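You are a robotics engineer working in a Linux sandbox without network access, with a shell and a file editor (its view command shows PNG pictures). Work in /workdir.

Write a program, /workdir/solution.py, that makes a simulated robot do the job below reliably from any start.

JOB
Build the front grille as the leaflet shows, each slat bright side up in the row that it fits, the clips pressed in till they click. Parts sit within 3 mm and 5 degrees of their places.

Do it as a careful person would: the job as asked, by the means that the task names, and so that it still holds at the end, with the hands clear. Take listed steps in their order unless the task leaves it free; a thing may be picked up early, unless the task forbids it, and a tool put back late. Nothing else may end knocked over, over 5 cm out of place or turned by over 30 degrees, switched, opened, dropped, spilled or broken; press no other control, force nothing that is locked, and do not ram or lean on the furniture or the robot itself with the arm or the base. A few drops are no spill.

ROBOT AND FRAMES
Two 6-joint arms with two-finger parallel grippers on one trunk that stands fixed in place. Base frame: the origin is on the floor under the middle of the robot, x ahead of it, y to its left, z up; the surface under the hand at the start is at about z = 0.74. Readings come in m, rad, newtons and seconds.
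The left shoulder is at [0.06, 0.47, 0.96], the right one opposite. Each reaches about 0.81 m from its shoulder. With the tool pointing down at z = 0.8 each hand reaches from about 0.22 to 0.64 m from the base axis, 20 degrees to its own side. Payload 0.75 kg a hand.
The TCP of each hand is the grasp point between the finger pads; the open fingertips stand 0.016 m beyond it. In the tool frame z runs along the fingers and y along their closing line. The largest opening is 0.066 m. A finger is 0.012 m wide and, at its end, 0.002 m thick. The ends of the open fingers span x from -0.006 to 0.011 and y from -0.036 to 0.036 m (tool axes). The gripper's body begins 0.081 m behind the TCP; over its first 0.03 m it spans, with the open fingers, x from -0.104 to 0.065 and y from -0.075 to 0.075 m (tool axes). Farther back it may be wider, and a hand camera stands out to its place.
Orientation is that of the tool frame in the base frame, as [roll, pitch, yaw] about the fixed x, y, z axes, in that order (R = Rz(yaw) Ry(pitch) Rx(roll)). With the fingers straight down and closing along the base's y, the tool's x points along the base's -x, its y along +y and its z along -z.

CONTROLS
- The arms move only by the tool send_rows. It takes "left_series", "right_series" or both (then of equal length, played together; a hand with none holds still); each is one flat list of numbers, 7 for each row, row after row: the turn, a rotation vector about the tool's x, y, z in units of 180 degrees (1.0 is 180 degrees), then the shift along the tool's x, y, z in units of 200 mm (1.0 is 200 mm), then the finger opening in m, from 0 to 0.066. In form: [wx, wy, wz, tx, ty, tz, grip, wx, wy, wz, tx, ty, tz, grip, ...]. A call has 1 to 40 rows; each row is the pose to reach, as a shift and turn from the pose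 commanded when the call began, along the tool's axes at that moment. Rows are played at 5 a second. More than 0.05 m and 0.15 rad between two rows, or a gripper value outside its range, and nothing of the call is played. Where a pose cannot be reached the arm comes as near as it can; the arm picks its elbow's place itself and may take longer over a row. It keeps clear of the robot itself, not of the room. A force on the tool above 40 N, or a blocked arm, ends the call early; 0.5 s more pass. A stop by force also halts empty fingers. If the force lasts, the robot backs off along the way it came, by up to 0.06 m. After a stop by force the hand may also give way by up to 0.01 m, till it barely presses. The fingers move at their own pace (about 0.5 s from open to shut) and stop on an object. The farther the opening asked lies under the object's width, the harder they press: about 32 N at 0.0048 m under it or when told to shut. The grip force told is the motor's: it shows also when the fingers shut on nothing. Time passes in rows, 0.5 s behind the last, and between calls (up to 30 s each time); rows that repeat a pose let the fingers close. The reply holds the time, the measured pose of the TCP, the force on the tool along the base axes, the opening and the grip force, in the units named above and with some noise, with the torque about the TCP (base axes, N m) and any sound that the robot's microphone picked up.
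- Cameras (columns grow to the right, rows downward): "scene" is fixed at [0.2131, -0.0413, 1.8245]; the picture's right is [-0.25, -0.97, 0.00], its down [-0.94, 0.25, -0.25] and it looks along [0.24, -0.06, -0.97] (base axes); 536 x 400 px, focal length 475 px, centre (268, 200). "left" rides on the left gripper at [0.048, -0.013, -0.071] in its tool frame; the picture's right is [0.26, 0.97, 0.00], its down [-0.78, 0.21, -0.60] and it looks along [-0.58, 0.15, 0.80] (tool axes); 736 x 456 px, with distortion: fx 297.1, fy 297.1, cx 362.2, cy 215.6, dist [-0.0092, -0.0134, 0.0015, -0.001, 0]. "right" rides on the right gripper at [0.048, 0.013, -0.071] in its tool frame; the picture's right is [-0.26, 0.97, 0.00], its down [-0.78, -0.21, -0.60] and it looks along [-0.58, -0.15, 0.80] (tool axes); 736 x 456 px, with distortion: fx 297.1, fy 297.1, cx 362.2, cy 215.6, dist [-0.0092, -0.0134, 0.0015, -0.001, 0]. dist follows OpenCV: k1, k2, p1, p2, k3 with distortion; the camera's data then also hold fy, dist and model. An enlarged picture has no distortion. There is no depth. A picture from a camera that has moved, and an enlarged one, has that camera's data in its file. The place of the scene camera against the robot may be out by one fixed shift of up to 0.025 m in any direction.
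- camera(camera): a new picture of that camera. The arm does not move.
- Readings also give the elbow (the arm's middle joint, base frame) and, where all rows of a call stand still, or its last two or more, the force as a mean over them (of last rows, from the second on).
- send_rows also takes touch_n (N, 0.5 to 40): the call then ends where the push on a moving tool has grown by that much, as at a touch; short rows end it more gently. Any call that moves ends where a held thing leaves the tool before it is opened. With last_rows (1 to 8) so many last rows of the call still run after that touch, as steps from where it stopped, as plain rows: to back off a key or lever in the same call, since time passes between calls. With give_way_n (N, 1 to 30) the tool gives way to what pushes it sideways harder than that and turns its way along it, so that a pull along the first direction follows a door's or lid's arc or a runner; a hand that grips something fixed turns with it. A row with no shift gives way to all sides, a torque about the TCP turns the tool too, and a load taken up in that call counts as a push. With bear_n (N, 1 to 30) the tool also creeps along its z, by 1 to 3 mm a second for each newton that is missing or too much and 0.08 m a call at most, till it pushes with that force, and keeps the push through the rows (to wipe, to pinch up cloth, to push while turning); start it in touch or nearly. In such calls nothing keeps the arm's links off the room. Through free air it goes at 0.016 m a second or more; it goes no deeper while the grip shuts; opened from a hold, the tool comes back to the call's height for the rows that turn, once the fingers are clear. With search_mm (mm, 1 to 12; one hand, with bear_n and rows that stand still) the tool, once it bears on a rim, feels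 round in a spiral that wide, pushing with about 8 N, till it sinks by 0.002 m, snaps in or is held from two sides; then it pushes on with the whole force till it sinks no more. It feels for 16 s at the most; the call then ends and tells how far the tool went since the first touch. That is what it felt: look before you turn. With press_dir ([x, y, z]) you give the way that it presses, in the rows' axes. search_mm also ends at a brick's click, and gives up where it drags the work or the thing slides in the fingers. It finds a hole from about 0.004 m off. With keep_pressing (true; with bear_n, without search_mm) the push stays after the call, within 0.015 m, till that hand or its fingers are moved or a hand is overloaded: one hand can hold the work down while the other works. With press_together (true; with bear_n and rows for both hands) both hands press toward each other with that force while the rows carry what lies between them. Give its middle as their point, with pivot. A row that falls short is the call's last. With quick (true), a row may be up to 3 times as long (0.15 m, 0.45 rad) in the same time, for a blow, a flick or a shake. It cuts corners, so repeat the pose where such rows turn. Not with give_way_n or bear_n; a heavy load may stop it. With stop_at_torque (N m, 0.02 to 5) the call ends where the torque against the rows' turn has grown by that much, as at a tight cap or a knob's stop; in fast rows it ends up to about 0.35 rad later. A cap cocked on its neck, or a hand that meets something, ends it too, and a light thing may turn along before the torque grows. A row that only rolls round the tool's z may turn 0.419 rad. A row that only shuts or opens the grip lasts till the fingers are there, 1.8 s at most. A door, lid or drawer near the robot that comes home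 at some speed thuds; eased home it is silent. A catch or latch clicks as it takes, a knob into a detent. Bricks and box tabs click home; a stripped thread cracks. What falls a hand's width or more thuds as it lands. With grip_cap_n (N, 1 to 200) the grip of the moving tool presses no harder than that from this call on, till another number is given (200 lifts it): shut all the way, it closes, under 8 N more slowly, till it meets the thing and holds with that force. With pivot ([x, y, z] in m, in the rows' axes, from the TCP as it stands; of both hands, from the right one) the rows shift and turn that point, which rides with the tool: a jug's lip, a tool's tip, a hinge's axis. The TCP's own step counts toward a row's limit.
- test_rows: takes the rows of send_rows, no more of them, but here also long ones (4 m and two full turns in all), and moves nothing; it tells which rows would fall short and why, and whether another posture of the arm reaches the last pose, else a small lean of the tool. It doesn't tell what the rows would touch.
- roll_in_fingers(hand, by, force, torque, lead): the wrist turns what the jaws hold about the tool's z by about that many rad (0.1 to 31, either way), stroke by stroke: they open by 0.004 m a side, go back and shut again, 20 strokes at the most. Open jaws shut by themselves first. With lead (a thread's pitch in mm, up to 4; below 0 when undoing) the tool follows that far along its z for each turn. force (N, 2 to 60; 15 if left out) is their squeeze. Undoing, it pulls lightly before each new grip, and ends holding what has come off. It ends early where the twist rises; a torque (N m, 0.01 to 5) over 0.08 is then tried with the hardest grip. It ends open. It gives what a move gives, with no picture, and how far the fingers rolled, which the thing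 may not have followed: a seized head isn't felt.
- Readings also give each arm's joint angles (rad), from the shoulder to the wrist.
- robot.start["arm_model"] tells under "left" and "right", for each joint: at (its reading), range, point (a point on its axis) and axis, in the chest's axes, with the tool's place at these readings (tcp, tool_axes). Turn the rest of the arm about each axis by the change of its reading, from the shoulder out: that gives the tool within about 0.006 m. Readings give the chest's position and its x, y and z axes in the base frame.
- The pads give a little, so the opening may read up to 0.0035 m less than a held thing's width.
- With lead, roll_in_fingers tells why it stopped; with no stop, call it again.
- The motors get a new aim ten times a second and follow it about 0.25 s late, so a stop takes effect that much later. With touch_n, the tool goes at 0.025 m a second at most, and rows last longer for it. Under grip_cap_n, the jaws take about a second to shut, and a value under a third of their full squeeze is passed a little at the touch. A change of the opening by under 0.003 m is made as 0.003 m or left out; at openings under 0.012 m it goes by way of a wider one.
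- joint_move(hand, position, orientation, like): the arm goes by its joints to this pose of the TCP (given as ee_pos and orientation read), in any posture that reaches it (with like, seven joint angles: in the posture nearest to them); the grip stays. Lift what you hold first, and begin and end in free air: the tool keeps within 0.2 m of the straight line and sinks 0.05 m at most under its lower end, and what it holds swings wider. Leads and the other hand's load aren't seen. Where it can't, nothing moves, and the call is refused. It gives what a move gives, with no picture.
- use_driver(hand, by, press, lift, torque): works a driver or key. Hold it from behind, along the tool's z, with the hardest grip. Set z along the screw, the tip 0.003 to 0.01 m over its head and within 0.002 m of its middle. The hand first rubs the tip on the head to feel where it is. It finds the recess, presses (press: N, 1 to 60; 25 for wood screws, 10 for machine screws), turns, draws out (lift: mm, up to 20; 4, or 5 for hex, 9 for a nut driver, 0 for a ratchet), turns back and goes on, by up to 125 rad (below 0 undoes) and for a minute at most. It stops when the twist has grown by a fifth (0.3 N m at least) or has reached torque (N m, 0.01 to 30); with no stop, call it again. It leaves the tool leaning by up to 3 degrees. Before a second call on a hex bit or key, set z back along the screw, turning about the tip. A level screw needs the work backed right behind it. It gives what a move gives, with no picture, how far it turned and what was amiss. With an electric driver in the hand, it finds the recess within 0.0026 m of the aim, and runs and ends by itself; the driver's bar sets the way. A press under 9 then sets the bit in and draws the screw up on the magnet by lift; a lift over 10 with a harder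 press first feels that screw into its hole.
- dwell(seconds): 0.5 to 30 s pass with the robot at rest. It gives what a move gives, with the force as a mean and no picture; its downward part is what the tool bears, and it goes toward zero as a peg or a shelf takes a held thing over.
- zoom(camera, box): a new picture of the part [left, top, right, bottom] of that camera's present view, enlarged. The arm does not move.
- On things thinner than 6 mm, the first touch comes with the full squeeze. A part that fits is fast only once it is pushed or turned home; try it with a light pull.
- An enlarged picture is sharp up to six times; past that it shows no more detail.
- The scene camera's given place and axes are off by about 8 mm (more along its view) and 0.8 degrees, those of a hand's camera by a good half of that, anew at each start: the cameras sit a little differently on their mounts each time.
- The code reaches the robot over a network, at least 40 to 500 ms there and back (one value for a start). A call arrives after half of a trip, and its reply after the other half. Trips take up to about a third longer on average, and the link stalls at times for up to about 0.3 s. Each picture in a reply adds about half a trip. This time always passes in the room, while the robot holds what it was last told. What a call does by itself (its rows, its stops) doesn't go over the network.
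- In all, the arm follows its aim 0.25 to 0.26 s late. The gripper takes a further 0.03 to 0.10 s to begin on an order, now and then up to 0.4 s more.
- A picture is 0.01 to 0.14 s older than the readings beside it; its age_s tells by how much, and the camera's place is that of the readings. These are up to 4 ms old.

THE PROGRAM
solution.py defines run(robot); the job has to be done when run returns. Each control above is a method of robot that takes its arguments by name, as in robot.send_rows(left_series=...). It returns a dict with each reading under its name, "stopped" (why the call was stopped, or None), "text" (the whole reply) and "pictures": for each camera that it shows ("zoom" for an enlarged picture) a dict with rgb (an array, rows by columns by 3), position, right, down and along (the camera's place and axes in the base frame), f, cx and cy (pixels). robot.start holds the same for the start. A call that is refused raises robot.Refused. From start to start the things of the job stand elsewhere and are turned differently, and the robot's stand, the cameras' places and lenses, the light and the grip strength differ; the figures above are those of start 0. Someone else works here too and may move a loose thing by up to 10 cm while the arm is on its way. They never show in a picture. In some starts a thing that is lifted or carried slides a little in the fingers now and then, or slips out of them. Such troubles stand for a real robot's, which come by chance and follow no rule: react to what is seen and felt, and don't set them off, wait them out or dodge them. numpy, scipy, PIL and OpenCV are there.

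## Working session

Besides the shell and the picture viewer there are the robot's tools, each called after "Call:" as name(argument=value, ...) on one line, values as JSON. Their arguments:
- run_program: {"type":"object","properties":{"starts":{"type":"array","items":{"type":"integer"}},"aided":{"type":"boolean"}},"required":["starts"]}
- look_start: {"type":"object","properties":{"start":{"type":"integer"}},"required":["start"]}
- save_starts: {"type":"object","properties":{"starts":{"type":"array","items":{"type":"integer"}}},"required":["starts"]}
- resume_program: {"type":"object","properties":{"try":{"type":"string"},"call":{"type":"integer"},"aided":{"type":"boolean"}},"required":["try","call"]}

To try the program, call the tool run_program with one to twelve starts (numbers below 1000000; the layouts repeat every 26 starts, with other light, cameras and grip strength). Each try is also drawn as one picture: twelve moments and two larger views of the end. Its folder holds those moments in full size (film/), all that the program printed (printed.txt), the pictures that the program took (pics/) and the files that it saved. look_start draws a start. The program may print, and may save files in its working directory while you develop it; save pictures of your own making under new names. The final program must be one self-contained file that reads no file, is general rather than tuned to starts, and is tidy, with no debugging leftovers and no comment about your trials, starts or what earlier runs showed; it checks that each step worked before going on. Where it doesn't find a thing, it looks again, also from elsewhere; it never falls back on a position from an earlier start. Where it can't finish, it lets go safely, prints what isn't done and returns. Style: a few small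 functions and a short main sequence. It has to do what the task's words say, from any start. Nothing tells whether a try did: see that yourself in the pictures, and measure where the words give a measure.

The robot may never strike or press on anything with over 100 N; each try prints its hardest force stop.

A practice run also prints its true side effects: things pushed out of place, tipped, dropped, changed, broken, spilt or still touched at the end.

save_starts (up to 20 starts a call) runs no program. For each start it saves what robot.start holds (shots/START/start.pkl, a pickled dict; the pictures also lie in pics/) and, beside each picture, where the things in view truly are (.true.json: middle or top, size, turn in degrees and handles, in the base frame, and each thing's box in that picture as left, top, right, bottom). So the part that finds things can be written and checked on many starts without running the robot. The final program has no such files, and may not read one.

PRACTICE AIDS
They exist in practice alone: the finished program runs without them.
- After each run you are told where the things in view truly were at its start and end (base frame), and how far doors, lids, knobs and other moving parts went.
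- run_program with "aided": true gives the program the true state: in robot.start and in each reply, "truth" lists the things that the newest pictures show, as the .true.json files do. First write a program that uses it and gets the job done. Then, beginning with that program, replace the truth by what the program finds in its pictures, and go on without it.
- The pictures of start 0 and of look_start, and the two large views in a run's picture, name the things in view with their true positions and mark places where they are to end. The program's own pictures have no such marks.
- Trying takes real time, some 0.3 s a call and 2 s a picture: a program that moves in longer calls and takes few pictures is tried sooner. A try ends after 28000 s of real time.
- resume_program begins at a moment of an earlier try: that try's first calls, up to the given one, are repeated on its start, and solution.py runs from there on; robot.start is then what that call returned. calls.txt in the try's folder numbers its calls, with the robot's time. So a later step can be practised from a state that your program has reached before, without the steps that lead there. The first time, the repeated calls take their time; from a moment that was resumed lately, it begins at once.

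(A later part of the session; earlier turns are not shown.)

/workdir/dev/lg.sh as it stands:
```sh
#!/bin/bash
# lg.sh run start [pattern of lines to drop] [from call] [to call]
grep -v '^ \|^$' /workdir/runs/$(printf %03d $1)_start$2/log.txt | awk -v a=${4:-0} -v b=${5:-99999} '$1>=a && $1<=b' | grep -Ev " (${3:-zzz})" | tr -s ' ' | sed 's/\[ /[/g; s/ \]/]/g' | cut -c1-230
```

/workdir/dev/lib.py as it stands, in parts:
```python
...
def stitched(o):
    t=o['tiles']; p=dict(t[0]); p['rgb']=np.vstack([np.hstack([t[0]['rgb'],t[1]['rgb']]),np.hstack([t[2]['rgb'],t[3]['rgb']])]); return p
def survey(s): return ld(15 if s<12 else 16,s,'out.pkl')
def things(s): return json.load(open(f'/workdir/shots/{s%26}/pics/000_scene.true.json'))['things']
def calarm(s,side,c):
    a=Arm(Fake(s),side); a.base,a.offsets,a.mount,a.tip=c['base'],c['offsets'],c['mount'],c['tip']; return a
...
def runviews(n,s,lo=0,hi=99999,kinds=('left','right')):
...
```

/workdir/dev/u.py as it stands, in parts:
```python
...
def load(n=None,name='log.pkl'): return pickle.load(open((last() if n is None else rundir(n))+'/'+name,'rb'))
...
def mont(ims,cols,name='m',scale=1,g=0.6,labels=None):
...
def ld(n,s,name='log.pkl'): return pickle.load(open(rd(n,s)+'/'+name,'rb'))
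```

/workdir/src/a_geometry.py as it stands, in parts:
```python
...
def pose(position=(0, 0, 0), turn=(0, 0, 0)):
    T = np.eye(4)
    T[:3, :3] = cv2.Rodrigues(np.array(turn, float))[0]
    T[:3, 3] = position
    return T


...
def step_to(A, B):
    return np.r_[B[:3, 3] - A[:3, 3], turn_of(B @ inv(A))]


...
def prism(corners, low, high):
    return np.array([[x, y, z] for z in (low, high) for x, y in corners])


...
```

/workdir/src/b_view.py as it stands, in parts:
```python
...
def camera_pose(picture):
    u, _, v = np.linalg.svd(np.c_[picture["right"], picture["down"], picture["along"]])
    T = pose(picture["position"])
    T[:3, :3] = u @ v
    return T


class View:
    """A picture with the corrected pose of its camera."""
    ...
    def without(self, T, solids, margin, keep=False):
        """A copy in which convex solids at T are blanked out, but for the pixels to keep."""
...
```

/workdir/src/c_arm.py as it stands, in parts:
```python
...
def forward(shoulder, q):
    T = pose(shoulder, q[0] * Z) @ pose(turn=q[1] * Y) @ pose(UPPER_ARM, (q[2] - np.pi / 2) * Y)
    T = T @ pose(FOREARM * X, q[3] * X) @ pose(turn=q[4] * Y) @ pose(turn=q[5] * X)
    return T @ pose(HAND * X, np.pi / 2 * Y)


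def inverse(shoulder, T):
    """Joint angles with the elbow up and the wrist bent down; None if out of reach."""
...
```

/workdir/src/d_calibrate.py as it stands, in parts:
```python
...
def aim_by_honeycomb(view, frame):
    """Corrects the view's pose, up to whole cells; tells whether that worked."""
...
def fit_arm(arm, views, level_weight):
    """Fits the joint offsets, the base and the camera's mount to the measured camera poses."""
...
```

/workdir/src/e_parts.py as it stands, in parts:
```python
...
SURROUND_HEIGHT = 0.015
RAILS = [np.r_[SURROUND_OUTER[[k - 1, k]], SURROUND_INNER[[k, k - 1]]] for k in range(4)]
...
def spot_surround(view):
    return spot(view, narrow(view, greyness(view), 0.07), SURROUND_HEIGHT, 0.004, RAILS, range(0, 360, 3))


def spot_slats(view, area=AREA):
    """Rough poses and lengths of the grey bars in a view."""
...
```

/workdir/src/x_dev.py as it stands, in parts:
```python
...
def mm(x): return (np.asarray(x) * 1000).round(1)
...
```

View /workdir/start0/pics/000_scene.png

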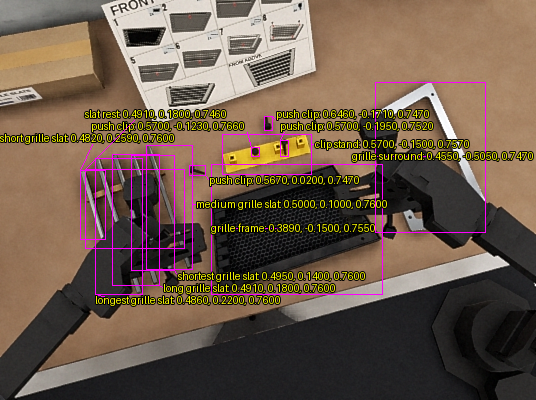

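```bash
cd /workdir && cat dev/u.py; ls runs/029_start14 runs/029_start14/film; python3 dev/sm.py 29; python3 - <<'E'
import json
for s in range(26):
    t=json.load(open(f'/workdir/shots/{s}/pics/000_scene.true.json'))['things']
    c=[x for x in t if 'clip' in x['name'] and 'stand' not in x['name']]
    st=[x for x in t if 'stand' in x['name']]
    print(s,[ (round(x['centre'][0],2),round(x['centre'][1],2),round(x.get('tilt',0))) for x in c], [(x['name'],round(x['centre'][0],2),round(x['centre'][1],2),x['yaw']) for x in st])
E
```

```text
import pickle,glob,cv2,numpy as np,sys
np.set_printoptions(precision=4,suppress=True,linewidth=200)
def last(n=1): return sorted(glob.glob('/workdir/runs/*'),key=lambda s:int(s.split('/')[-1].split('_')[0]))[-n]
def rundir(n): return glob.glob('/workdir/runs/%03d_*'%n)[0]
def load(n=None,name='log.pkl'): return pickle.load(open((last() if n is None else rundir(n))+'/'+name,'rb'))
def gam(i,g=0.6): return (255*(i/255.)**g).astype('uint8')
def mont(ims,cols,name='m',scale=1,g=0.6,labels=None):
    H=max(i.shape[0] for i in ims); W=max(i.shape[1] for i in ims)
    rows=(len(ims)+cols-1)//cols; out=np.zeros((rows*H,cols*W,3),'uint8')
    for k,i in enumerate(ims):
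        if i.ndim==2: i=np.dstack([i]*3)
        i=np.ascontiguousarray(gam(np.clip(i,0,255),g)[:,:,::-1])
        cv2.putText(i,str(k if labels is None else labels[k]),(4,16),0,0.55/min(1,scale)**.5,(0,255,0),1)
        out[k//cols*H:k//cols*H+i.shape[0],k%cols*W:k%cols*W+i.shape[1]]=i
    if scale!=1: out=cv2.resize(out,None,fx=scale,fy=scale,interpolation=cv2.INTER_AREA if scale<1 else cv2.INTER_CUBIC)
    cv2.imwrite(f'/workdir/tmp/{name}.png',out)
def rd(n,s): return '/workdir/runs/%03d_start%d'%(n,s)
def ld(n,s,name='log.pkl'): return pickle.load(open(rd(n,s)+'/'+name,'rb'))
runs/029_start14:
calls.txt
film
film.png
log.txt
out.pkl
pics
printed.txt
solution.py

runs/029_start14/film:
00_0s.png
01_66s.png
02_106s.png
03_175s.png
04_255s.png
05_403s.png
06_565s.png
07_828s.png
08_966s.png
09_1204s.png
10_1416s.png
11_1664s.png
0 0 | s1@67 p7/0 | s2@117 p8/0 | s3@166 p9/0 | s4@212 p10/0 | s5@258 p16/1 | S@319 p0/0 | c1@356 p1/0 click | c2@412 nolook p14/1 click | c3@504 nolook p6/0 click | c4@552 nolook p22/2 NOCLICK NOCLICK NOCLICK T(the clip does not click) | c4'@665 nolook nolook nolook nolook nolook nolook nolook nolook nolook T(no clip is to be seen) | c4''@793 nolook nolook nolook nolook nolook nolook nolook nolook nolook T(no clip is to be seen) | c4'''@921 nolook nolook nolook nolook nolook nolook nolook nolook nolook T(no clip is to be seen) | c4''''@1050 nolook nolook nolook nolook nolook nolook nolook nolook nolook T(no clip is to be seen)
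    NOT DONE clip 4 is not in place
1 1 | s1@66 p16/1 | s2@122 p16/1 | s3@173 p9/0 | s3'@221 p2/0 | s4@259 p8/0 T(a straight move is out of reach) | s4'@304 p9/0 | s5@349 p7/0 T(a straight move is out of reach) | s5'@389 p9/0 | S@436 p0/0 | c1@478 p1/0 click | c2@534 p3/0 click | c3@594 | c3'@617 | c3''@644 p7/0 click | c4@703 nolook nolook nolook T(no clip is to be seen) | c4'@877 nolook T(no grasp leads from where the part li) | c4''@998 nolook T(no grasp leads from where the part li) | c4'''@1121 nolook T(no clip is to be seen) | c4''''@1268 nolook T(no grasp leads from where the part li)
    NOT DONE clip 4 is not in place
10 10 | s1@66 p1/0 | s2@117 p0/0 | s3@164 p0/0 | s4@209 p0/0 STOP(the held thing left the tool; th) T(the part slipped out of the fingers) | s4'@246 p2/0 | s5@299 p0/0 | S@348 p1/0 | S'@393 p1/0 | c1@424 nolook p3/0 click | c2@480 nolook p13/1 T(the other hand did not get hold of th) | c2'@524 nolook p6/0 click | c3@575 nolook p17/1 click | c4@645 nolook nolook nolook nolook nolook nolook nolook nolook T(no clip is to be seen) | c4'@781 nolook nolook nolook nolook nolook nolook nolook T(no clip is to be seen) | c4''@908 nolook nolook nolook nolook nolook nolook nolook T(no clip is to be seen) | c4'''@1026 nolook nolook nolook nolook nolook nolook nolook nolook T(no clip is to be seen) | c4''''@1124 nolook nolook nolook nolook nolook nolook nolook T(no clip is to be seen)
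    NOT DONE clip 4 is not in place
13 13 | s1@67 p0/0 | s2@118 p0/0 | s3@170 p1/0 | s4@217 p2/0 | s5@270 p4/0 | S@321 p1/0 | c1@368 p2/0 click | c2@431 p13/0 click | c3@493 p4/0 click | c4@548 nolook p4/0 NOCLICK NOCLICK NOCLICK T(the clip does not click) | c4'@709 nolook nolook nolook nolook nolook T(no clip is to be seen) | c4''@906 nolook nolook nolook nolook nolook nolook nolook T(no clip is to be seen) | c4'''@1083 nolook nolook nolook nolook nolook nolook nolook T(no clip is to be seen) | c4''''@1249 nolook nolook nolook nolook nolook nolook nolook T(no clip is to be seen)
    NOT DONE clip 4 is not in place
14 14 | s1@66 p7/0 | s2@115 p5/0 | s3@161 p4/0 | s3'@206 p3/0 | s4@247 p3/0 | s5@294 p2/0 | s5'@349 p3/0 | S@390 p0/0 | c1@433 p2/0 click | c2@492 p16/1 click | c3@558 p15/1 click | c4@633 p28/0 T(the fingers did not get hold of the p) | c4'@660 | c4''@684 p39/2 T(the fingers did not get hold of the p) | c4'''@712 T(a straight move is out of reach) | c4''''@736 p38/0 click
    
18 18 | s1@68 p2/0 | s2@120 p1/0 | s3@164 p12/1 | s4@228 p2/0 STOP(the force on the tool passed its) T(the fingers did not get hold of the p) | s4'@259 p4/0 STOP(the force on the tool passed its) T(the fingers did not get hold of the p) | s4''@288 p3/0 STOP(the force on the tool passed its) T(the fingers did not get hold of the p) | s4'''@319 p6/0 | s5@374 p0/0 | S@417 p1/0 | c1@462 p3/0 click | c2@521 p3/0 click | c3@571 T(a straight move is out of reach) | c3'@615 nolook T(a straight move is out of reach) | c3''@652 p38/1 T(the fingers did not get hold of the p) | c3'''@682 p41/1 T(the fingers did not get hold of the p) | c3''''@710 p40/1 T(the fingers did not get hold of the p)
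    NOT DONE clip 3 is not in place
0 [(0.57, 0.02, 77), (0.57, -0.12, 0), (0.57, -0.2, 77), (0.65, -0.17, 77)] [('clip stand', 0.57, -0.15, -90.0)]
1 [(0.56, 0.01, 0), (0.57, -0.07, 77), (0.57, -0.1, 0), (0.64, -0.25, 77)] [('clip stand', 0.57, -0.08, -89.0)]
2 [(0.57, 0.11, 77), (0.55, 0.0, 0), (0.55, -0.06, 0), (0.55, -0.11, 0)] [('clip stand', 0.55, -0.03, -89.0)]
3 [(0.64, 0.03, 77)] []
4 [(0.62, 0.03, 77), (0.58, -0.11, 77), (0.57, -0.14, 0), (0.59, -0.26, 77)] [('clip stand', 0.58, -0.12, -108.0)]
5 [(0.61, -0.02, 0), (0.61, -0.07, 0), (0.61, -0.13, 0), (0.58, -0.26, 77)] [('clip stand', 0.61, -0.1, -90.0)]
6 [(0.6, 0.0, 89), (0.58, -0.24, 77), (0.62, -0.26, 77)] [('clip stand', 0.62, -0.1, -90.0)]
7 [(0.62, 0.06, 77), (0.63, -0.1, 0), (0.65, -0.15, 0), (0.66, -0.2, 0)] [('clip stand', 0.64, -0.12, -75.0)]
8 [(0.58, 0.01, 77), (0.64, -0.11, 77), (0.64, -0.14, 77), (0.62, -0.21, 77)] [('clip stand', 0.64, -0.12, -92.0)]
9 [(0.54, 0.1, 77), (0.55, -0.01, 0), (0.55, -0.07, 0), (0.54, -0.12, 0)] [('clip stand', 0.55, -0.04, -96.0)]
10 [(0.6, 0.15, 77), (0.6, 0.05, 77), (0.61, -0.02, 0), (0.62, -0.07, 0)] [('clip stand', 0.61, 0.01, -86.0)]
11 [(0.57, -0.05, 77), (0.6, -0.23, 0), (0.63, -0.26, 77)] [('clip stand', 0.6, -0.2, -77.0)]
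12 [(0.6, 0.05, 77), (0.58, -0.05, 77), (0.61, -0.11, 0), (0.64, -0.16, 0)] [('clip stand', 0.6, -0.09, -60.0)]
13 [(0.6, 0.24, 77), (0.62, 0.13, 0), (0.62, 0.06, 77), (0.61, -0.03, 77)] [('clip stand', 0.62, 0.1, -90.0)]
14 [(0.59, 0.12, 77), (0.58, -0.04, 77), (0.64, -0.12, 77), (0.65, -0.17, 0)] [('clip stand', 0.61, -0.09, -66.0)]
15 [(0.59, 0.22, 77), (0.59, 0.1, 0), (0.58, 0.04, 0), (0.56, -0.04, 89)] [('clip stand', 0.59, 0.07, -95.0)]
16 [(0.61, -0.03, 77), (0.63, -0.19, 77), (0.62, -0.27, 0), (0.6, -0.32, 0)] [('clip stand', 0.62, -0.24, -103.0)]
17 [(0.64, 0.08, 77), (0.62, -0.1, 0), (0.61, -0.15, 0), (0.61, -0.24, 89)] [('clip stand', 0.62, -0.13, -96.0)]
18 [(0.57, 0.07, 77), (0.57, 0.04, 0), (0.58, 0.0, 77), (0.59, -0.07, 0)] [('clip stand', 0.58, 0.01, -78.0)]
19 [(0.58, 0.1, 77), (0.59, 0.03, 0), (0.61, -0.02, 0), (0.63, -0.07, 0)] [('clip stand', 0.6, 0.01, -69.0)]
20 [(0.6, 0.04, 77), (0.65, -0.11, 77), (0.62, -0.2, 77), (0.62, -0.25, 0)] [('clip stand', 0.64, -0.17, -103.0)]
21 [(0.64, -0.08, 77), (0.56, -0.1, 77), (0.57, -0.18, 0), (0.66, -0.18, 77)] [('clip stand', 0.57, -0.15, -90.0)]
22 [(0.56, 0.09, 77)] []
23 [(0.52, 0.12, 77), (0.58, -0.01, 89), (0.63, -0.12, 89), (0.62, -0.19, 77)] [('clip stand', 0.6, -0.02, -70.0)]
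24 [(0.55, 0.11, 0), (0.55, 0.04, 77), (0.57, -0.02, 77), (0.58, -0.14, 77)] [('clip stand', 0.57, 0.03, -79.0)]
25 [(0.54, 0.1, 77), (0.58, 0.04, 77), (0.58, -0.06, 0), (0.6, -0.2, 77)] [('clip stand', 0.58, -0.04, -85.0)]
```

```bash
cd /workdir/dev && cat q4.py; cat p6.py | head -40; ../dev/lg.sh 29 18 'settle|shine|slat |frame' 228 330
```

```text
from lib import *
ims=[]
for n,s,lo,hi in eval(sys.argv[1]):
    V,o=runviews(n,s,lo,hi)
    for v in V:
        i=[k for k,(p,_) in enumerate(o['clips'])]
        p=min((p for p,_ in o['clips']),key=lambda p:norm(v.project(p)-[362,150]))
        u=np.int32(v.project(p)); im=np.pad(gam(v.rgb),((150,150),(150,150),(0,0)))[u[1]+40:u[1]+260,u[0]+40:u[0]+260]
        ims.append(im)
im=np.vstack([np.hstack(ims[k:k+6]+[ims[0]*0]*(6-len(ims[k:k+6]))) for k in range(0,len(ims),6)])
cv2.imwrite('/workdir/tmp/m.png',im[...,::-1])
from p1 import *
# lying clips placed by hand beside the posts: (x, y of the head's middle in the stand's axes, direction of the tip)
cases=[(45,16,262),(-10,19,262),(-10,19,280),(-45,8,270),(-47,-15,85),(38,-17,85),(-63,8,282),(44,8,140),(-61,8,315),(-82,22,200),(-50,4,215),(42,-16,188),(-55,-10,55),(75,20,185)]
for s in map(int,sys.argv[1:]):
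    b,tr,th=fakebench(s); part=clip_part(); S=b.things['stand'][1]; out=[]; t0=time.time()
    if (inv(S)[:3,:3]@X)[1]<0: S=S@turned(Z,180)
    grille=Body([prism(FRAME_OUTLINE,0,0.029),prism(SURROUND_OUTER,0,0.036)]),b.frame
    for x,y,d in cases:
        T=S@pose([x/1000,y/1000,0.0137])@turned(Z,d+180)@turned(Y,77)@pose(-0.005*Z)
        fx=[grille,*b.things.values()]; c=take_cost(b.arms,part,T,fx)
        if c<12: out.append('%.0f'%c); continue
        o=min(pushes(b.arms,part,T,fx),key=lambda o:o[0],default=None)
        if o is None: out.append('%.0f:NONE'%c); continue
        w=(o[3]-o[2])[:3,3]@S[:3,:3]; out.append('%.0f:p%.0f@%.0f'%(c,o[0],np.degrees(np.arctan2(w[1],w[0]))%360))
    print(s,'%.0fs'%(time.time()-t0),*out,flush=True)
228 SEATED [1.4 -0.6 0.5 -0. 3.3 1.3]
233 things 1.0 [-0.2 -0.6 2.] [0.83 0.56 0.57]
239 plan 2.4 r [1. 0. -4.9] 11 c0.2 0.022; r [1. 0. -4.9] 11 c2.2 0.019;
246 STOP send_rows stopped in row 2 (right hand): the force on the tool passed its limit at 50 N (the readings are from after the stop); the commanded pose is now the measured one
246 make good [0. 0. 0.] [0. 0. 0.]
247 closed right 0.0 10.0 [2.5 -1.2 13. 2.1 -0.5 -7.1]
249 TROUBLE the fingers did not get hold of the part
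259 SEATED None
264 things 1.0 [-0.4 -0.6 -0.7] [0.83 0.56 0.57]
270 plan 4.3 r [1. 0. -4.9] 11 c2.1 0.022; r [1. 0. -4.9] 11 c2.2 0.019;
275 STOP send_rows stopped in row 2 (right hand): the force on the tool passed its limit at 55 N (the readings are from after the stop); the commanded pose is now the measured one
275 make good [0. 0. 0.] [0. 0. 0.]
276 closed right 0.0 10.0 [3.4 -0.3 13.3 1.9 6.9 -2.2]
278 TROUBLE the fingers did not get hold of the part
288 SEATED None
293 things 1.0 [-0.1 -0.5 -0.7] [0.83 0.58 0.57]
299 plan 2.9 r [1. 0. -4.9] 11 c0.7 0.022; r [1. 0. -4.9] 11 c2.2 0.019;
306 STOP send_rows stopped in row 2 (right hand): the force on the tool passed its limit at 47 N (the readings are from after the stop); the commanded pose is now the measured one
306 make good [0. 0. 0.] [0. 0. 0.]
307 closed right 0.0 10.0 [6.2 -0.8 12.3 2.8 18.4 2.2]
309 TROUBLE the fingers did not get hold of the part
319 SEATED None
324 things 1.0 [-0.2 -0.4 -1.] [0.83 0.54 0.57]
```

```bash
cd /workdir/dev && ../dev/lg.sh 29 18 'zzz' 233 247; cat > e3.py <<'E'
from lib import *
V,o=runviews(29,18,233,240)
print([(v.call,v.side) for v in V])
mont([v.rgb for v in V[-2:]],2)
for i in range(240,247): 
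    n,kw,r=o['log'][i-1]; print(i,n,np.round(r['right_ee_pos'],4),r['right_wrist_force'],r['right_grip_width'])
print([(t['name'],t['centre'],t['yaw']) for t in things(18) if 'slat' in t['name']])
E
python3 e3.py
```

```text
233 things 1.0 [-0.2 -0.6 2.] [0.83 0.56 0.57]
239 shine 0.8 [5.3 4.7 5.3 4.8]
239 slat 288.4 0 15.0 0.0
239 plan 2.4 r [1. 0. -4.9] 11 c0.2 0.022; r [1. 0. -4.9] 11 c2.2 0.019;
244 settle 2 [0.4 0.1 1.1 5.5 0. 1.3]
246 STOP send_rows stopped in row 2 (right hand): the force on the tool passed its limit at 50 N (the readings are from after the stop); the commanded pose is now the measured one
246 make good [0. 0. 0.] [0. 0. 0.]
247 closed right 0.0 10.0 [2.5 -1.2 13. 2.1 -0.5 -7.1]
[(236, 'right'), (239, 'right')]
240 send_rows [ 0.4638 -0.505   0.8316] [1.0, 0.1, 2.5] 0.0659
241 send_rows [ 0.4635 -0.5059  0.8309] [0.2, 0.4, 2.7] 0.0221
242 send_rows [ 0.4643 -0.5059  0.7832] [-3.2, 0.1, 2.1] 0.0221
243 send_rows [ 0.4634 -0.5059  0.7802] [-1.1, -1.0, 2.7] 0.0221
244 send_rows [ 0.4627 -0.5049  0.7797] [-1.7, -0.3, 1.6] 0.0221
245 send_rows [ 0.4629 -0.504   0.7713] [-18.0, 1.2, 34.1] 0.0216
246 send_rows [ 0.4628 -0.504   0.7719] [-0.4, -0.1, 4.1] 0.0219
[('shortest grille slat', [0.433, 0.332, 0.76], 7.0), ('short grille slat', [0.418, 0.451, 0.76], 7.0), ('medium grille slat', [0.531, 0.276, 0.745], -175.0), ('long grille slat', [0.428, 0.372, 0.76], 7.0), ('longest grille slat', [0.423, 0.411, 0.76], 7.0), ('slat rest', [0.428, 0.372, 0.746], 7.0)]
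```

View /workdir/tmp/m.png

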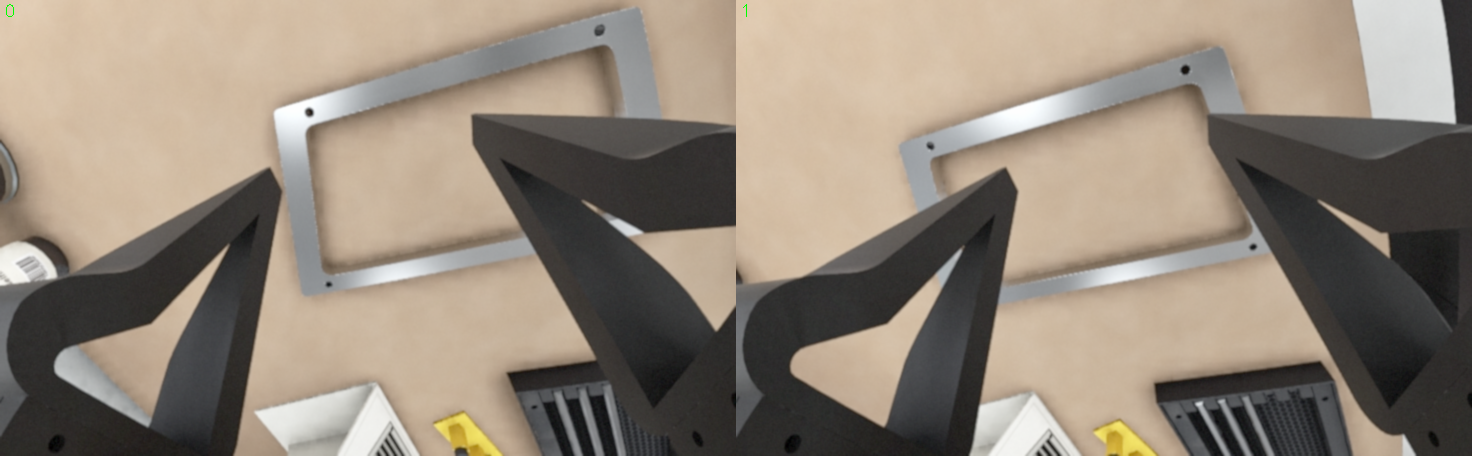

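```bash
cd /workdir/dev && cat > e3.py <<'E'
from lib import *
o=ld(29,18,'out.pkl')
for i in (236,233):
    n,kw,r=o['log'][i-1]; print(n,kw,{k:(v if k!='truth' else 0) for k,v in r.items()})
# surround score in the scene, true vs. false
for s in range(24):
    p=stitched(survey(s)); v=View(p,camera_pose(p)); sc,T=spot_surround(v)
    t=[x for x in things(s) if 'surround' in x['name']]
    v2=v.without(T,[prism(r,0,SURROUND_HEIGHT) for r in RAILS],6)
    print(s,round(sc,2),mm(T[:2,3]-t[0]['centre'][:2]) if t else None,round(spot_surround(v2)[0],2),[round(l*1000) for _,l in spot_slats(v)],[round(l*1000) for _,l in spot_slats(v2)])
E
python3 e3.py
```

```text
camera {'camera': 'right'} {'stopped': None, 'text': 'taken', 'taken': '', 'truth': 0}
zoom {'camera': 'scene', 'box': [268, 200, 536, 400]} {'stopped': None, 'text': '2.00 times; it has an f, cx and cy of its own', '2.00 times; it has an f, cx and cy of its own': '', 'truth': 0}
0 0.8 [17. 13.] 0.27 [310, 300, 323, 288, 335, 371, 301] [310, 300, 323, 288, 335]
1 0.79 [-26.  -9.] 0.28 [294, 309, 320, 332, 285, 370, 298] [294, 309, 320, 332, 285]
2 0.84 [ 9. -3.] 0.32 [295, 369, 310, 298, 334] [295, 310, 334]
3 0.67 [ 21. -34.] 0.22 [295, 313, 325, 337, 290, 298, 375] [296, 313, 325, 337, 290]
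4 0.85 [ 11. -15.] 0.22 [294, 309, 321, 286, 334, 370, 299] [294, 309, 321, 286, 334]
5 0.85 [ 1. 17.] 0.3 [306, 301, 325, 288, 337, 375, 304] [306, 325, 301, 288, 337]
6 0.71 [  7. -14.] 0.25 [298, 309, 298, 287, 317, 375, 305] [298, 309, 298, 287, 317]
7 0.73 [ 15. -12.] 0.22 [315, 299, 338, 326, 291, 376, 305] [315, 299, 338, 326, 291]
8 0.73 [-8. 31.] 0.23 [364, 291, 300, 336, 297, 286, 321] [300, 336, 297, 286, 320]
9 0.81 [ 13. -21.] 0.26 [312, 304, 325, 336, 289, 376, 302] [312, 304, 325, 336, 289]
10 0.85 [0. 2.] 0.27 [298, 311, 336, 324, 288, 370, 295] [298, 311, 336, 324, 288]
11 0.56 [ 26. -37.] 0.32 [324, 313, 301, 337, 349, 377, 237] [324, 313, 301, 337, 349]
12 0.79 [-7.  1.] 0.25 [295, 309, 333, 321, 286, 371, 303] [295, 309, 333, 321, 286]
13 0.8 [-3. 13.] 0.24 [323, 312, 300, 288, 336, 370, 300] [324, 312, 300, 288, 336]
14 0.79 [ 7. -9.] 0.21 [297, 311, 288, 336, 324, 372, 297] [297, 311, 288, 337, 324]
15 0.83 [ 4. 28.] 0.22 [298, 313, 289, 325, 338, 297, 374] [298, 313, 289, 325, 338]
16 0.79 [-14.   9.] 0.23 [295, 308, 332, 321, 285, 367, 296] [295, 308, 332, 321, 285]
17 0.75 [-12. -26.] 0.24 [313, 297, 289, 337, 325, 303] [313, 297, 289, 337, 325]
18 0.75 [29.  4.] 0.23 [291, 312, 303, 327, 339, 297, 374] [291, 312, 303, 327, 339]
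19 0.81 [-14.  -4.] 0.27 [307, 296, 284, 320, 331, 369, 298] [307, 296, 284, 320, 331]
20 0.84 [-21.  27.] 0.2 [302, 310, 323, 336, 287, 370, 295] [302, 310, 323, 336, 287]
21 0.82 [-9. 11.] 0.38 [297, 311, 336, 323, 288, 375, 296] [297, 311, 336, 323, 288]
22 0.83 [ 9. -3.] 0.26 [296, 312, 336, 323, 287, 296, 372] [297, 312, 336, 323, 287]
23 0.77 [6. 7.] 0.21 [293, 306, 332, 320, 284, 289, 365] [293, 306, 332, 320, 284]
```

```bash
cd /workdir/dev && cat > e3.py <<'E'
from lib import *
for n,s in ((31,26),(31,41),(29,14)):
    V,o=runviews(n,s,0,200)
    for side in ('left','right'):
        D=[]
        for v in V:
            if v.side!=side: continue
            r=next(x[2] for x in o['log'][v.call-1::-1] if side+'_ee_pos' in x[2])
            read=pose(r[side+'_ee_pos'],Rotation.from_euler('xyz',r[side+'_orientation']).as_rotvec())
            D.append(step_to(o['given'][side],inv(read)@camera_pose(v.pic)))
        D=np.array(D); print(n,s,side,len(D),mm(np.median(D,0)),mm(D.std(0)),mm(abs(D-np.median(D,0)).max(0)))
E
python3 e3.py
```

```text
31 26 left 13 [-0.8  0.2 -0.5 -0.5 -1.  -0.7] [0.8 0.7 0.4 0.9 1.1 0.6] [1.5 1.5 0.7 2.3 2.4 1. ]
31 26 right 25 [ 1.5  0.6  0.5 -0.5 -2.2 -0.5] [0.8 0.9 0.4 1.  1.1 0.6] [1.8 2.2 1.2 2.4 2.5 1.6]
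31 41 left 22 [-0.6  0.8  0.1  0.7 -0.4 -0.6] [0.6 0.4 0.4 0.9 0.8 0.8] [1.4 0.9 0.9 2.2 2.6 2.8]
31 41 right 16 [ 1.  -0.6  0.6  0.2 -2.2 -0.2] [0.5 0.7 0.2 0.7 1.  0.6] [1.2 1.3 0.4 1.8 2.2 1.4]
29 14 left 19 [1.3 0.3 0.3 0.8 0.2 0.1] [0.8 1.1 0.4 0.6 0.6 0.7] [1.5 2.3 1.1 1.  1.2 1.5]
29 14 right 17 [-2.  -0.8 -0.1 -0.4  1.4 -1.2] [1.  0.6 0.4 0.8 0.7 0.7] [2.  1.1 0.9 1.8 1.5 1.5]
```

```bash
cd /workdir && cat src/x_noise.py; ls runs | tail -4; cat dev/q10.py dev/q11.py | head -60; grep calibrated runs/031*/log.txt | cut -c1-150 | head -12
```

```text
from numpy import array
FR=array([[-0.13191914,  0.99126048,  0.        ,  0.39308281],
       [-0.99126048, -0.13191914,  0.        ,  0.02267614],
       [ 0.        ,  0.        ,  1.        ,  0.74      ],
       [ 0.        ,  0.        ,  0.        ,  1.        ]])
CAL={'base': array([[ 9.99981805e-01,  5.98701785e-03, -7.38170145e-04,
         1.44825787e-02],
       [-5.99357085e-03,  9.99939532e-01, -9.22006244e-03,
        -1.70495196e-04],
       [ 6.82924831e-04,  9.22431896e-03,  9.99957222e-01,
        -4.03061776e-03],
       [ 0.00000000e+00,  0.00000000e+00,  0.00000000e+00,
         1.00000000e+00]]), 'offsets': array([-0.03937422,  0.00113799, -0.00238343,  0.07907508,  0.06810174,
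        0.02049761]), 'mount': array([[ 0.25950231, -0.77594183, -0.57495463,  0.05413404],
       [ 0.96572924,  0.21161635,  0.15028489, -0.00963654],
       [ 0.00505746, -0.59424977,  0.80426465, -0.07760828],
       [ 0.        ,  0.        ,  0.        ,  1.        ]]), 'tip': array([[ 9.99993432e-01, -3.40174325e-03, -1.25060058e-03,
         8.41961846e-04],
       [ 3.40071974e-03,  9.99993882e-01, -8.19631021e-04,
        -5.62461046e-04],
       [ 1.25338110e-03,  8.15372695e-04,  9.99998882e-01,
        -1.64050815e-04],
       [ 0.00000000e+00,  0.00000000e+00,  0.00000000e+00,
         1.00000000e+00]])}
GIVEN=array([[ 2.56964955e-01, -7.75588389e-01, -5.76568870e-01,
         4.90808974e-02],
       [ 9.66420638e-01,  2.05976034e-01,  1.53639262e-01,
        -1.29628566e-02],
       [-4.01458350e-04, -5.96687962e-01,  8.02473249e-01,
        -7.15306917e-02],
       [ 0.00000000e+00,  0.00000000e+00,  0.00000000e+00,
         1.00000000e+00]])

def run(robot):
    robot = Tap(robot)
    arm = Arm(robot, 'left'); r = Arm(robot, 'right'); r.jump(r.parked); arm.jump(arm.parked)
    arm.__dict__.update(CAL)
    def probe(tag):
        v = arm.look(); T0 = v.T.copy(); ok = aim_by_honeycomb(v, FR)
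        LOG(tag, 'read', mm(arm.tool()[:3, 3] - ref[:3, 3]), 'pic', mm((T0 @ inv(arm.mount))[:3, 3] - ref[:3, 3]), 'true-pic', ok, mm(step_to(T0, v.T)))
    q = np.array([-0.43, 1.0, 0.72, -0.71, 1.78, -1.73]); ref = arm.tool(q)
    arm.follow(arm.swing(arm.goal, np.array([-0.95, 0.43, 1.72, 0.08, 0.7, -2.28])))
    arm.follow(arm.swing(arm.goal, q) + [q]); probe('arrive')
    for k in range(3): arm.take(robot.dwell(seconds=0.5)); probe('dwell')
    for k in range(4): arm.send([arm.aim]); probe('still')
    for j in (0, 3, 5):
        for d in (0.1, -0.1):
            arm.follow(arm.swing(q, q + d * np.eye(6)[j])); arm.follow(arm.swing(arm.goal, q) + [q]); probe('joint %d %+.1f' % (j, d))
    for dq in ([-0.15, 0, 0, 0.2, 0, 0], [-0.3, -0.05, 0.05, 0.45, -0.1, 0], [0, -0.15, 0.3, 0, -0.2, 0], [0, -0.3, 0.6, -0.1, -0.4, 0], [0, 0, 0, 0, -0.1, 0.5], [0, 0, 0, 0, -0.1, -0.5]):
        arm.follow(arm.swing(arm.goal, q + dq) + [q + dq]); ref = arm.tool(q + dq); probe(str(dq))
031_start40
031_start41
031_start42
032_start41
from q9 import *
a=calarm(41,'left',o['cal']['left'])
for q,T,_,c in D[41,'left']+E32[:1]+E32[-6:]:
    qt=inverse(a.shoulder,inv(a.base)@T@inv(a.mount)@inv(a.tip))
    print(c,q.round(2),'dq',mm(qt-q-a.offsets),'tq',torques(a.shoulder,q+a.offsets).round(2)[1:],mm(a.tool(q)[:3,3]))
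from q9 import *
def table(s,side,extra=[]):
    c=D[s][0][side]; a=calarm(s,side,c); oo=ld(31,s,'out.pkl'); F=oo['frame']
    t=[x for x in oo['log'][7][2]['truth'] if 'frame' in x['name']][0]
    yaw=yaw_of(F); yt=np.radians(t['yaw']); 
    Ft=pose([*t['centre'][:2],TABLE],yaw*Z); W=Ft@inv(F)
    for q,T,st,cc in D[s,side]+extra:
        read=forward(a.shoulder,q); model=W@a.tool(q); true=W@T@inv(a.mount)
        e1,e2=step_to(read,model),step_to(read,true)
        print(cc,'model',mm(e1[:3]),mm(norm(e1[:3])),mm(norm(e1[3:])),'true',mm(e2[:3]),mm(norm(e2[:3])),mm(norm(e2[3:])))
table(41,'left',E32[:1]+E32[-6:]); print(); table(41,'right')
runs/031_start26/log.txt:56 calibrated left 11 [1.4 1.6 0.9 1.2 1.4 1.5 0.9 1.  1.1 1.2 1.4]
runs/031_start26/log.txt:56 calibrated right 11 [0.6 1.1 0.6 0.7 0.8 0.8 0.5 0.7 1.7 0.6 1. ]
runs/031_start27/log.txt:56 calibrated left 11 [0.6 0.7 0.5 1.2 0.6 0.8 0.6 0.7 1.6 0.4 1.4]
runs/031_start27/log.txt:56 calibrated right 11 [1.3 0.4 1.1 0.5 1.1 1.1 0.7 0.7 0.7 0.5 0.9]
runs/031_start30/log.txt:56 calibrated left 11 [1.5 0.3 0.8 0.6 0.4 0.4 0.6 0.3 0.4 0.6 0.6]
runs/031_start30/log.txt:56 calibrated right 11 [0.4 0.5 0.7 1.  0.4 0.5 0.5 0.8 0.3 0.8 0.9]
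runs/031_start32/log.txt:57 calibrated left 11 [0.7 0.4 0.6 1.  1.1 0.4 0.6 0.7 0.6 0.5 0.9]
runs/031_start32/log.txt:57 calibrated right 11 [1.9 0.7 0.6 1.6 1.2 1.3 0.7 0.8 1.3 0.6 0.9]
runs/031_start34/log.txt:57 calibrated left 11 [0.6 0.6 1.  1.6 1.9 1.4 1.4 1.1 1.2 0.8 0.5]
runs/031_start34/log.txt:57 calibrated right 11 [0.4 0.4 0.5 0.8 1.3 1.  0.5 1.4 0.6 0.6 0.4]
runs/031_start36/log.txt:56 calibrated left 11 [1.3 1.1 1.1 0.8 0.9 0.8 1.8 0.3 0.7 0.9 0.6]
runs/031_start36/log.txt:56 calibrated right 11 [1.7 1.8 1.4 1.1 1.3 1.2 2.4 0.9 1.6 1.  3.5]
```

```bash
cd /workdir && head -22 runs/032_start41/log.txt | tr -s ' '
```

```text
5 arrive read [ 2.6 2.6 -3.3] pic [ 1.2 2.9 -3.8] true-pic True [ 0. 3. 0.1 0.4 -2.5 9. ]
7 dwell read [ 2.7 2.6 -3.3] pic [ 1.4 2.9 -3.8] true-pic True [ 0.1 2.9 0.1 0.5 -2.2 9. ]
9 dwell read [ 2.9 2.5 -3.2] pic [ 1.5 2.9 -3.8] true-pic True [ 0. 3. 0.1 0.5 -2.3 9.1]
11 dwell read [ 3. 2.5 -3.2] pic [ 1.6 2.9 -3.8] true-pic True [-0. 3. 0.1 0.5 -2.3 9.1]
13 still read [ 3. 2.5 -3.3] pic [ 1.7 2.8 -3.8] true-pic True [-0. 3. 0.1 0.4 -2.1 9. ]
15 still read [ 3.1 2.5 -3.3] pic [ 1.7 2.8 -3.8] true-pic True [-0.1 3. 0.2 0.2 -2.6 9.1]
17 still read [ 3.3 2.5 -3.1] pic [ 1.8 2.8 -3.8] true-pic True [-0.1 3. 0.1 0.5 -2.3 9.1]
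19 still read [ 3.3 2.5 -3.1] pic [ 1.9 2.8 -3.8] true-pic True [-0. 3. 0.1 0.3 -2.3 9.1]
22 joint 0 +0.1 read [ 1. -0.8 -2.9] pic [-0.3 -0.5 -3.3] true-pic True [ 0.1 3.3 -0.1 0.6 -2. 9.4]
25 joint 0 -0.1 read [ 1. 2.1 -6.1] pic [-0.1 2.4 -6.3] true-pic True [-0.1 2.8 -0.2 0.2 -2.1 8.8]
28 joint 3 +0.1 read [ 2.5 2.5 -6.3] pic [ 1.3 2.7 -6.8] true-pic True [-0.5 2.6 0. 0.5 -2.5 8. ]
31 joint 3 -0.1 read [ 1.3 2.1 -5.8] pic [ 0.2 2.3 -6.5] true-pic True [-0.1 3. 0. 0.8 -2.3 8.7]
34 joint 5 +0.1 read [ 2.3 2.4 -6.1] pic [ 0.8 3. -6.4] true-pic True [-0.2 2.6 -0.2 0.5 -2.4 8. ]
37 joint 5 -0.1 read [ 1. 3. -6.6] pic [-0.2 3.4 -6.9] true-pic True [-0. 2.8 -0.1 0.4 -2.4 8.8]
39 [-0.15, 0, 0, 0.2, 0, 0] read [ 0.4 -0.8 -6. ] pic [-0.8 0.1 -6.3] true-pic True [-0.3 1.6 0.4 0.1 -2.8 6.4]
41 [-0.3, -0.05, 0.05, 0.45, -0.1, 0] read [ 0.1 0.1 -2.9] pic [-0.7 0.6 -3.2] true-pic True [-1. 0. 0.4 -0.7 -1.7 3. ]
43 [0, -0.15, 0.3, 0, -0.2, 0] read [ 3.3 2.2 -2.1] pic [ 2. 2.4 -2.5] true-pic True [-0.2 -0.5 -0. 0.2 -1.2 1.5]
45 [0, -0.3, 0.6, -0.1, -0.4, 0] read [ 3.8 2.1 -2.1] pic [ 2.1 2.2 -2.7] true-pic True [ 0.2 -0.5 -0. 0.1 -0.7 0.2]
47 [0, 0, 0, 0, -0.1, 0.5] read [ 0.6 0.5 -3.2] pic [-0.3 0.5 -4.1] true-pic True [-0. 3.3 0.1 -0.1 -1.5 9.6]
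49 [0, 0, 0, 0, -0.1, -0.5] read [ 0.9 1.2 -3.2] pic [-0.7 1.4 -3.3] true-pic True [ 0.2 3.1 -0.2 1.3 -1.4 9.6]
```

```bash
cd /workdir/dev && cat > e3.py <<'E'
from lib import *
for n,s in ((31,26),(31,41),(29,14),(29,18),(29,0)):
    V,o=runviews(n,s,0,900)
    for side in ('left','right'):
        D=[];A=[];Rr=[];tt=[]
        for v in V:
            if v.side!=side: continue
            r=next(x[2] for x in o['log'][v.call-1::-1] if side+'_ee_pos' in x[2])
            read=pose(r[side+'_ee_pos'],Rotation.from_euler('xyz',r[side+'_orientation']).as_rotvec())
            D.append(step_to(read@o['given'][side],camera_pose(v.pic))); A.append(np.c_[read[:3,:3],np.eye(3)]); tt.append(r['t'])
        D=np.array(D); A=np.array(A); out=[]
        for part in (slice(0,3),slice(3,6)):
            x=np.linalg.lstsq(A.reshape(-1,6),D[:,part].ravel(),rcond=None)[0]; res=D[:,part]-A@x
            out+=[mm(x[:3]),mm(x[3:]),mm(res.std(0))]
        print(n,s,side,len(D),*out)
        if s==14 and side=='left':
            for t,d in list(zip(tt,D))[::2]: print('   ',round(t),mm(d))
E
python3 e3.py
```

```text
31 26 left 13 [-1.1 -0.3  0.5] [-1.2  0.5  0.8] [0.1 0.1 0.1] [-0.5 -1.5 -0.5] [-0.7  1.  -0.4] [0.5 0.4 0.7]
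31 26 right 25 [ 1.3 -0.3  0.2] [ 1.3  0.1 -0.1] [0.2 0.1 0.1] [-0.9 -1.9 -1.2] [-0.3  1.4 -0.7] [0.6 0.5 0.5]
31 41 left 22 [-1.   0.2  0.5] [-0.8 -0.4  0.4] [0.2 0.1 0.1] [ 0.5 -0.4  0.9] [-0.3  0.6  1.3] [0.8 0.5 0.9]
31 41 right 16 [ 0.6 -1.   0.1] [ 0.6  0.7 -0.1] [0.1 0.2 0.1] [-0.3 -1.9 -0.2] [0.1 1.  0.2] [0.7 0.5 0.5]
29 14 left 27 [0.7 0.9 0.6] [ 0.7 -1.1  0.7] [0.2 0.2 0.3] [0.6 0.1 0.6] [-0.3 -0.3  0.7] [0.7 0.8 0.7]
    16 [-0.1 -1.6  0.  -0.5  0.1 -0.6]
    22 [-0.2 -0.7  0.  -0.2  0.7  0.4]
    29 [ 0.  -2.6  0.8  0.2 -1.8  0.3]
    41 [ 2.1 -1.1  1.3 -0.2  0.8  1.5]
    50 [ 1.9 -1.3  0.2 -0.4  0.2  0.2]
    58 [ 1.6 -2.4  0.5  0.8 -0.5  0.3]
    132 [-0.1 -0.3 -0.1 -1.7 -0.2  0. ]
    158 [-0.4 -1.7  0.2 -0.8 -0.9  0.8]
    259 [ 1.9  0.1  0.2 -0.6  0.5 -0.1]
    357 [-0.5 -1.7  0.3  0.5 -0.9  0.5]
    522 [-0.4 -1.4  0.3 -0.3 -0.7  0.1]
    623 [ 1.4 -0.3  0.4 -1.4  0.3  0.2]
    1005 [ 0.3 -2.2  0.4 -0.1 -0.9  0.8]
    1038 [-0.  -1.3  1.8 -2.2 -4.   1.1]
29 14 right 67 [-1.1 -0.5 -0.1] [-1.1  0.6 -0. ] [0.2 0.2 0.2] [-0.5  1.2 -0.1] [-0.6 -0.5  1. ] [0.6 0.6 0.7]
29 18 left 67 [0.5 0.7 0.8] [ 0.8 -0.6  0.7] [0.2 0.1 0.1] [-0.6 -0.2  0.5] [0. 1. 0.] [0.6 0.6 0.7]
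29 18 right 33 [-1.  -0.1  0.1] [-1.   0.2 -0. ] [0.2 0.2 0.1] [ 0.  -1.8  0.3] [0.  0.9 0.3] [0.6 0.6 0.7]
29 0 left 59 [ 1.2 -0.2  1. ] [1.3 0.1 0.8] [0.2 0.1 0.2] [ 0.8 -2.9 -0.1] [ 0.8  2.1 -0.3] [0.6 0.7 0.7]
29 0 right 87 [-1.2  1.  -0. ] [-1.1 -0.7  0. ] [0.2 0.1 0.2] [ 0.8 -2.  -0.2] [ 0.6  1.8 -0.1] [0.7 0.6 0.6]
```

```bash
cd /workdir/dev && cat > e3.py <<'E'
from lib import *
for n,s in ((31,26),(31,41),(31,36),(29,14)):
    V,o=runviews(n,s,0,60)
    for side in ('left','right'):
        sh=np.array([0.06,0.47 if side=='left' else -0.47,0.96]); m=-1 if side=='left' else 1; D=[]
        for e in o['log']:
            r=e[2]
            if side+'_ee_pos' in r:
                q=np.delete(np.array(r[side+'_joint angles'])*[m,1,1,1,m,1,m],2)
                read=pose(r[side+'_ee_pos'],Rotation.from_euler('xyz',r[side+'_orientation']).as_rotvec())
                D.append(step_to(forward(sh,q),read))
        D=np.array(D); print(n,s,side,'read-FK',mm(np.median(D,0)),mm(D.std(0)))
        W=[v for v in V if v.side==side][:11]
        for v in W: aim_by_honeycomb(v,o['frame'])
        for mode in ('pic','read','joint'):
            a=calarm(s,side,o['cal'][side]); a.given_mount=o['given'][side]; a.tip=np.eye(4)
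            for v in W:
                r=next(x[2] for x in o['log'][v.call-1::-1] if side+'_ee_pos' in x[2])
                read=pose(r[side+'_ee_pos'],Rotation.from_euler('xyz',r[side+'_orientation']).as_rotvec())
                if mode=='read': v.q=inverse(sh,read)
                if mode=='joint': v.q=np.delete(np.array(r[side+'_joint angles'])*[m,1,1,1,m,1,m],2)
            print('    ',mode,fit_arm(a,W,1).round(1),a.offsets.round(3))
E
python3 e3.py
```

```text
31 26 left read-FK [ 0.   0.   0.   0.  -0.1  0.7] [0.3 0.2 0.3 1.  0.8 1. ]
     pic [1.4 1.6 0.9 1.3 1.4 1.5 0.8 1.1 1.2 1.3 1.4] [ 0.017  0.004  0.002 -0.058 -0.04   0.028]
     read [1.  1.8 1.1 1.8 1.3 1.3 1.8 1.4 1.2 1.3 1. ] [ 0.015  0.004  0.002 -0.058 -0.04   0.026]
     joint [2.2 2.1 1.7 2.2 2.  2.2 2.1 3.8 1.2 5.2 1.9] [ 0.017  0.003  0.003 -0.056 -0.04   0.025]
31 26 right read-FK [ 0.1 -0.  -0.  -0.3 -0.4 -0.7] [0.3 0.3 0.4 1.1 1.4 1.2]
     pic [0.5 1.1 0.7 0.7 0.8 0.8 0.5 0.6 1.6 0.6 1. ] [ 0.    -0.01   0.011  0.001  0.003  0.059]
     read [1.5 1.2 0.8 1.3 0.9 0.8 1.5 1.  1.9 1.  1. ] [-0.002 -0.01   0.011  0.002  0.003  0.057]
     joint [2.5 1.9 2.3 1.5 1.4 2.3 0.5 3.6 3.3 1.9 0.9] [ 0.    -0.012  0.012  0.001  0.004  0.058]
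31 41 left read-FK [ 0.   0.1  0.   0.9 -0.1  0.6] [0.3 0.2 0.3 1.1 0.9 1.2]
     pic [ 1.4  5.1 24.8  2.2  0.8  2.8  3.3  1.2  4.7  3.2  1.8] [-0.039  0.001 -0.002  0.079  0.068  0.021]
     read [ 2.1  4.3 22.8  2.2  2.1  2.5  2.7  1.2  4.6  3.4  2.7] [-0.039  0.003 -0.003  0.079  0.068  0.021]
     joint [ 2.8  5.4 21.6  2.9  2.7  4.5  2.3  1.5  5.2  3.7  2.8] [-0.038  0.003 -0.003  0.079  0.068  0.021]
31 41 right read-FK [ 0.1  0.1 -0.1 -0.3 -0.2 -0.7] [0.3 0.2 0.3 0.9 1.  1.2]
     pic [1.8 5.4 2.5 1.4 1.9 3.4 1.6 1.5 1.5 1.6 0.9] [-0.042 -0.009 -0.003  0.091  0.019  0.012]
     read [1.3 2.7 2.6 1.2 1.5 3.4 1.5 2.2 1.3 1.4 0.9] [-0.042 -0.01  -0.003  0.092  0.019  0.011]
     joint [1.6 2.  3.2 1.2 2.8 3.2 1.2 1.8 1.8 1.1 2.4] [-0.041 -0.01  -0.004  0.092  0.019  0.013]
31 36 left read-FK [ 0.1 -0.  -0.   0.2 -0.6  0.6] [0.3 0.3 0.3 1.  1.1 1. ]
     pic [1.4 1.1 1.  0.8 1.  0.8 1.8 0.3 0.7 0.8 0.6] [ 0.005 -0.001 -0.011  0.003  0.01   0.071]
     read [0.9 1.2 1.  0.8 2.3 1.2 0.9 0.9 0.7 1.3 1.5] [ 0.003 -0.002 -0.01   0.003  0.011  0.069]
     joint [1.4 1.2 1.7 1.8 1.1 1.5 1.7 1.3 1.5 1.5 1.7] [ 0.003 -0.002 -0.01   0.003  0.01   0.069]
31 36 right read-FK [-0.1 -0.  -0.  -0.3 -0.1 -0.7] [0.3 0.2 0.3 0.9 0.8 1.2]
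     pic [1.7 1.8 1.3 1.2 1.3 1.3 2.4 0.9 1.6 1.1 3.5] [ 0.012  0.006  0.003 -0.034 -0.047 -0.021]
     read [2.8 1.5 1.6 1.7 1.9 2.5 1.8 0.7 1.5 1.8 2.4] [ 0.012  0.007  0.002 -0.033 -0.048 -0.021]
     joint [1.8 0.9 2.3 1.  2.9 1.9 3.  3.8 1.7 2.  4. ] [ 0.011  0.008  0.002 -0.033 -0.047 -0.02 ]
29 14 left read-FK [-0.1  0.1 -0.   0.3 -0.2  1.3] [0.3 0.3 0.3 1.1 1.2 1. ]
     pic [2.3 1.3 1.1 1.1 2.5 1.7 0.8 2.4 0.9 1.6 1.9] [-0.004 -0.002  0.002 -0.001 -0.057 -0.038]
     read [2.4 1.4 1.3 0.8 2.8 2.5 1.3 2.2 1.9 1.9 2.1] [-0.004 -0.003  0.002 -0.001 -0.057 -0.037]
     joint [2.  1.9 2.9 3.  2.  1.8 2.  3.4 2.6 2.6 3.6] [-0.004 -0.002  0.001 -0.001 -0.057 -0.039]
29 14 right read-FK [ 0.   0.1 -0.   0.1  0.1 -0.8] [0.3 0.3 0.4 1.1 1.1 1. ]
     pic [1.2 0.7 0.7 0.6 0.5 0.9 1.7 1.1 0.8 1.2 1.1] [-0.011 -0.001  0.001  0.017  0.02  -0.073]
     read [1.2 0.8 2.  1.5 1.  0.9 1.7 0.8 1.4 1.3 1. ] [-0.011 -0.004  0.002  0.016  0.02  -0.073]
     joint [0.7 1.8 1.  0.8 3.4 1.3 4.  1.9 0.5 1.3 1.6] [-0.011 -0.001  0.002  0.016  0.021 -0.073]
```

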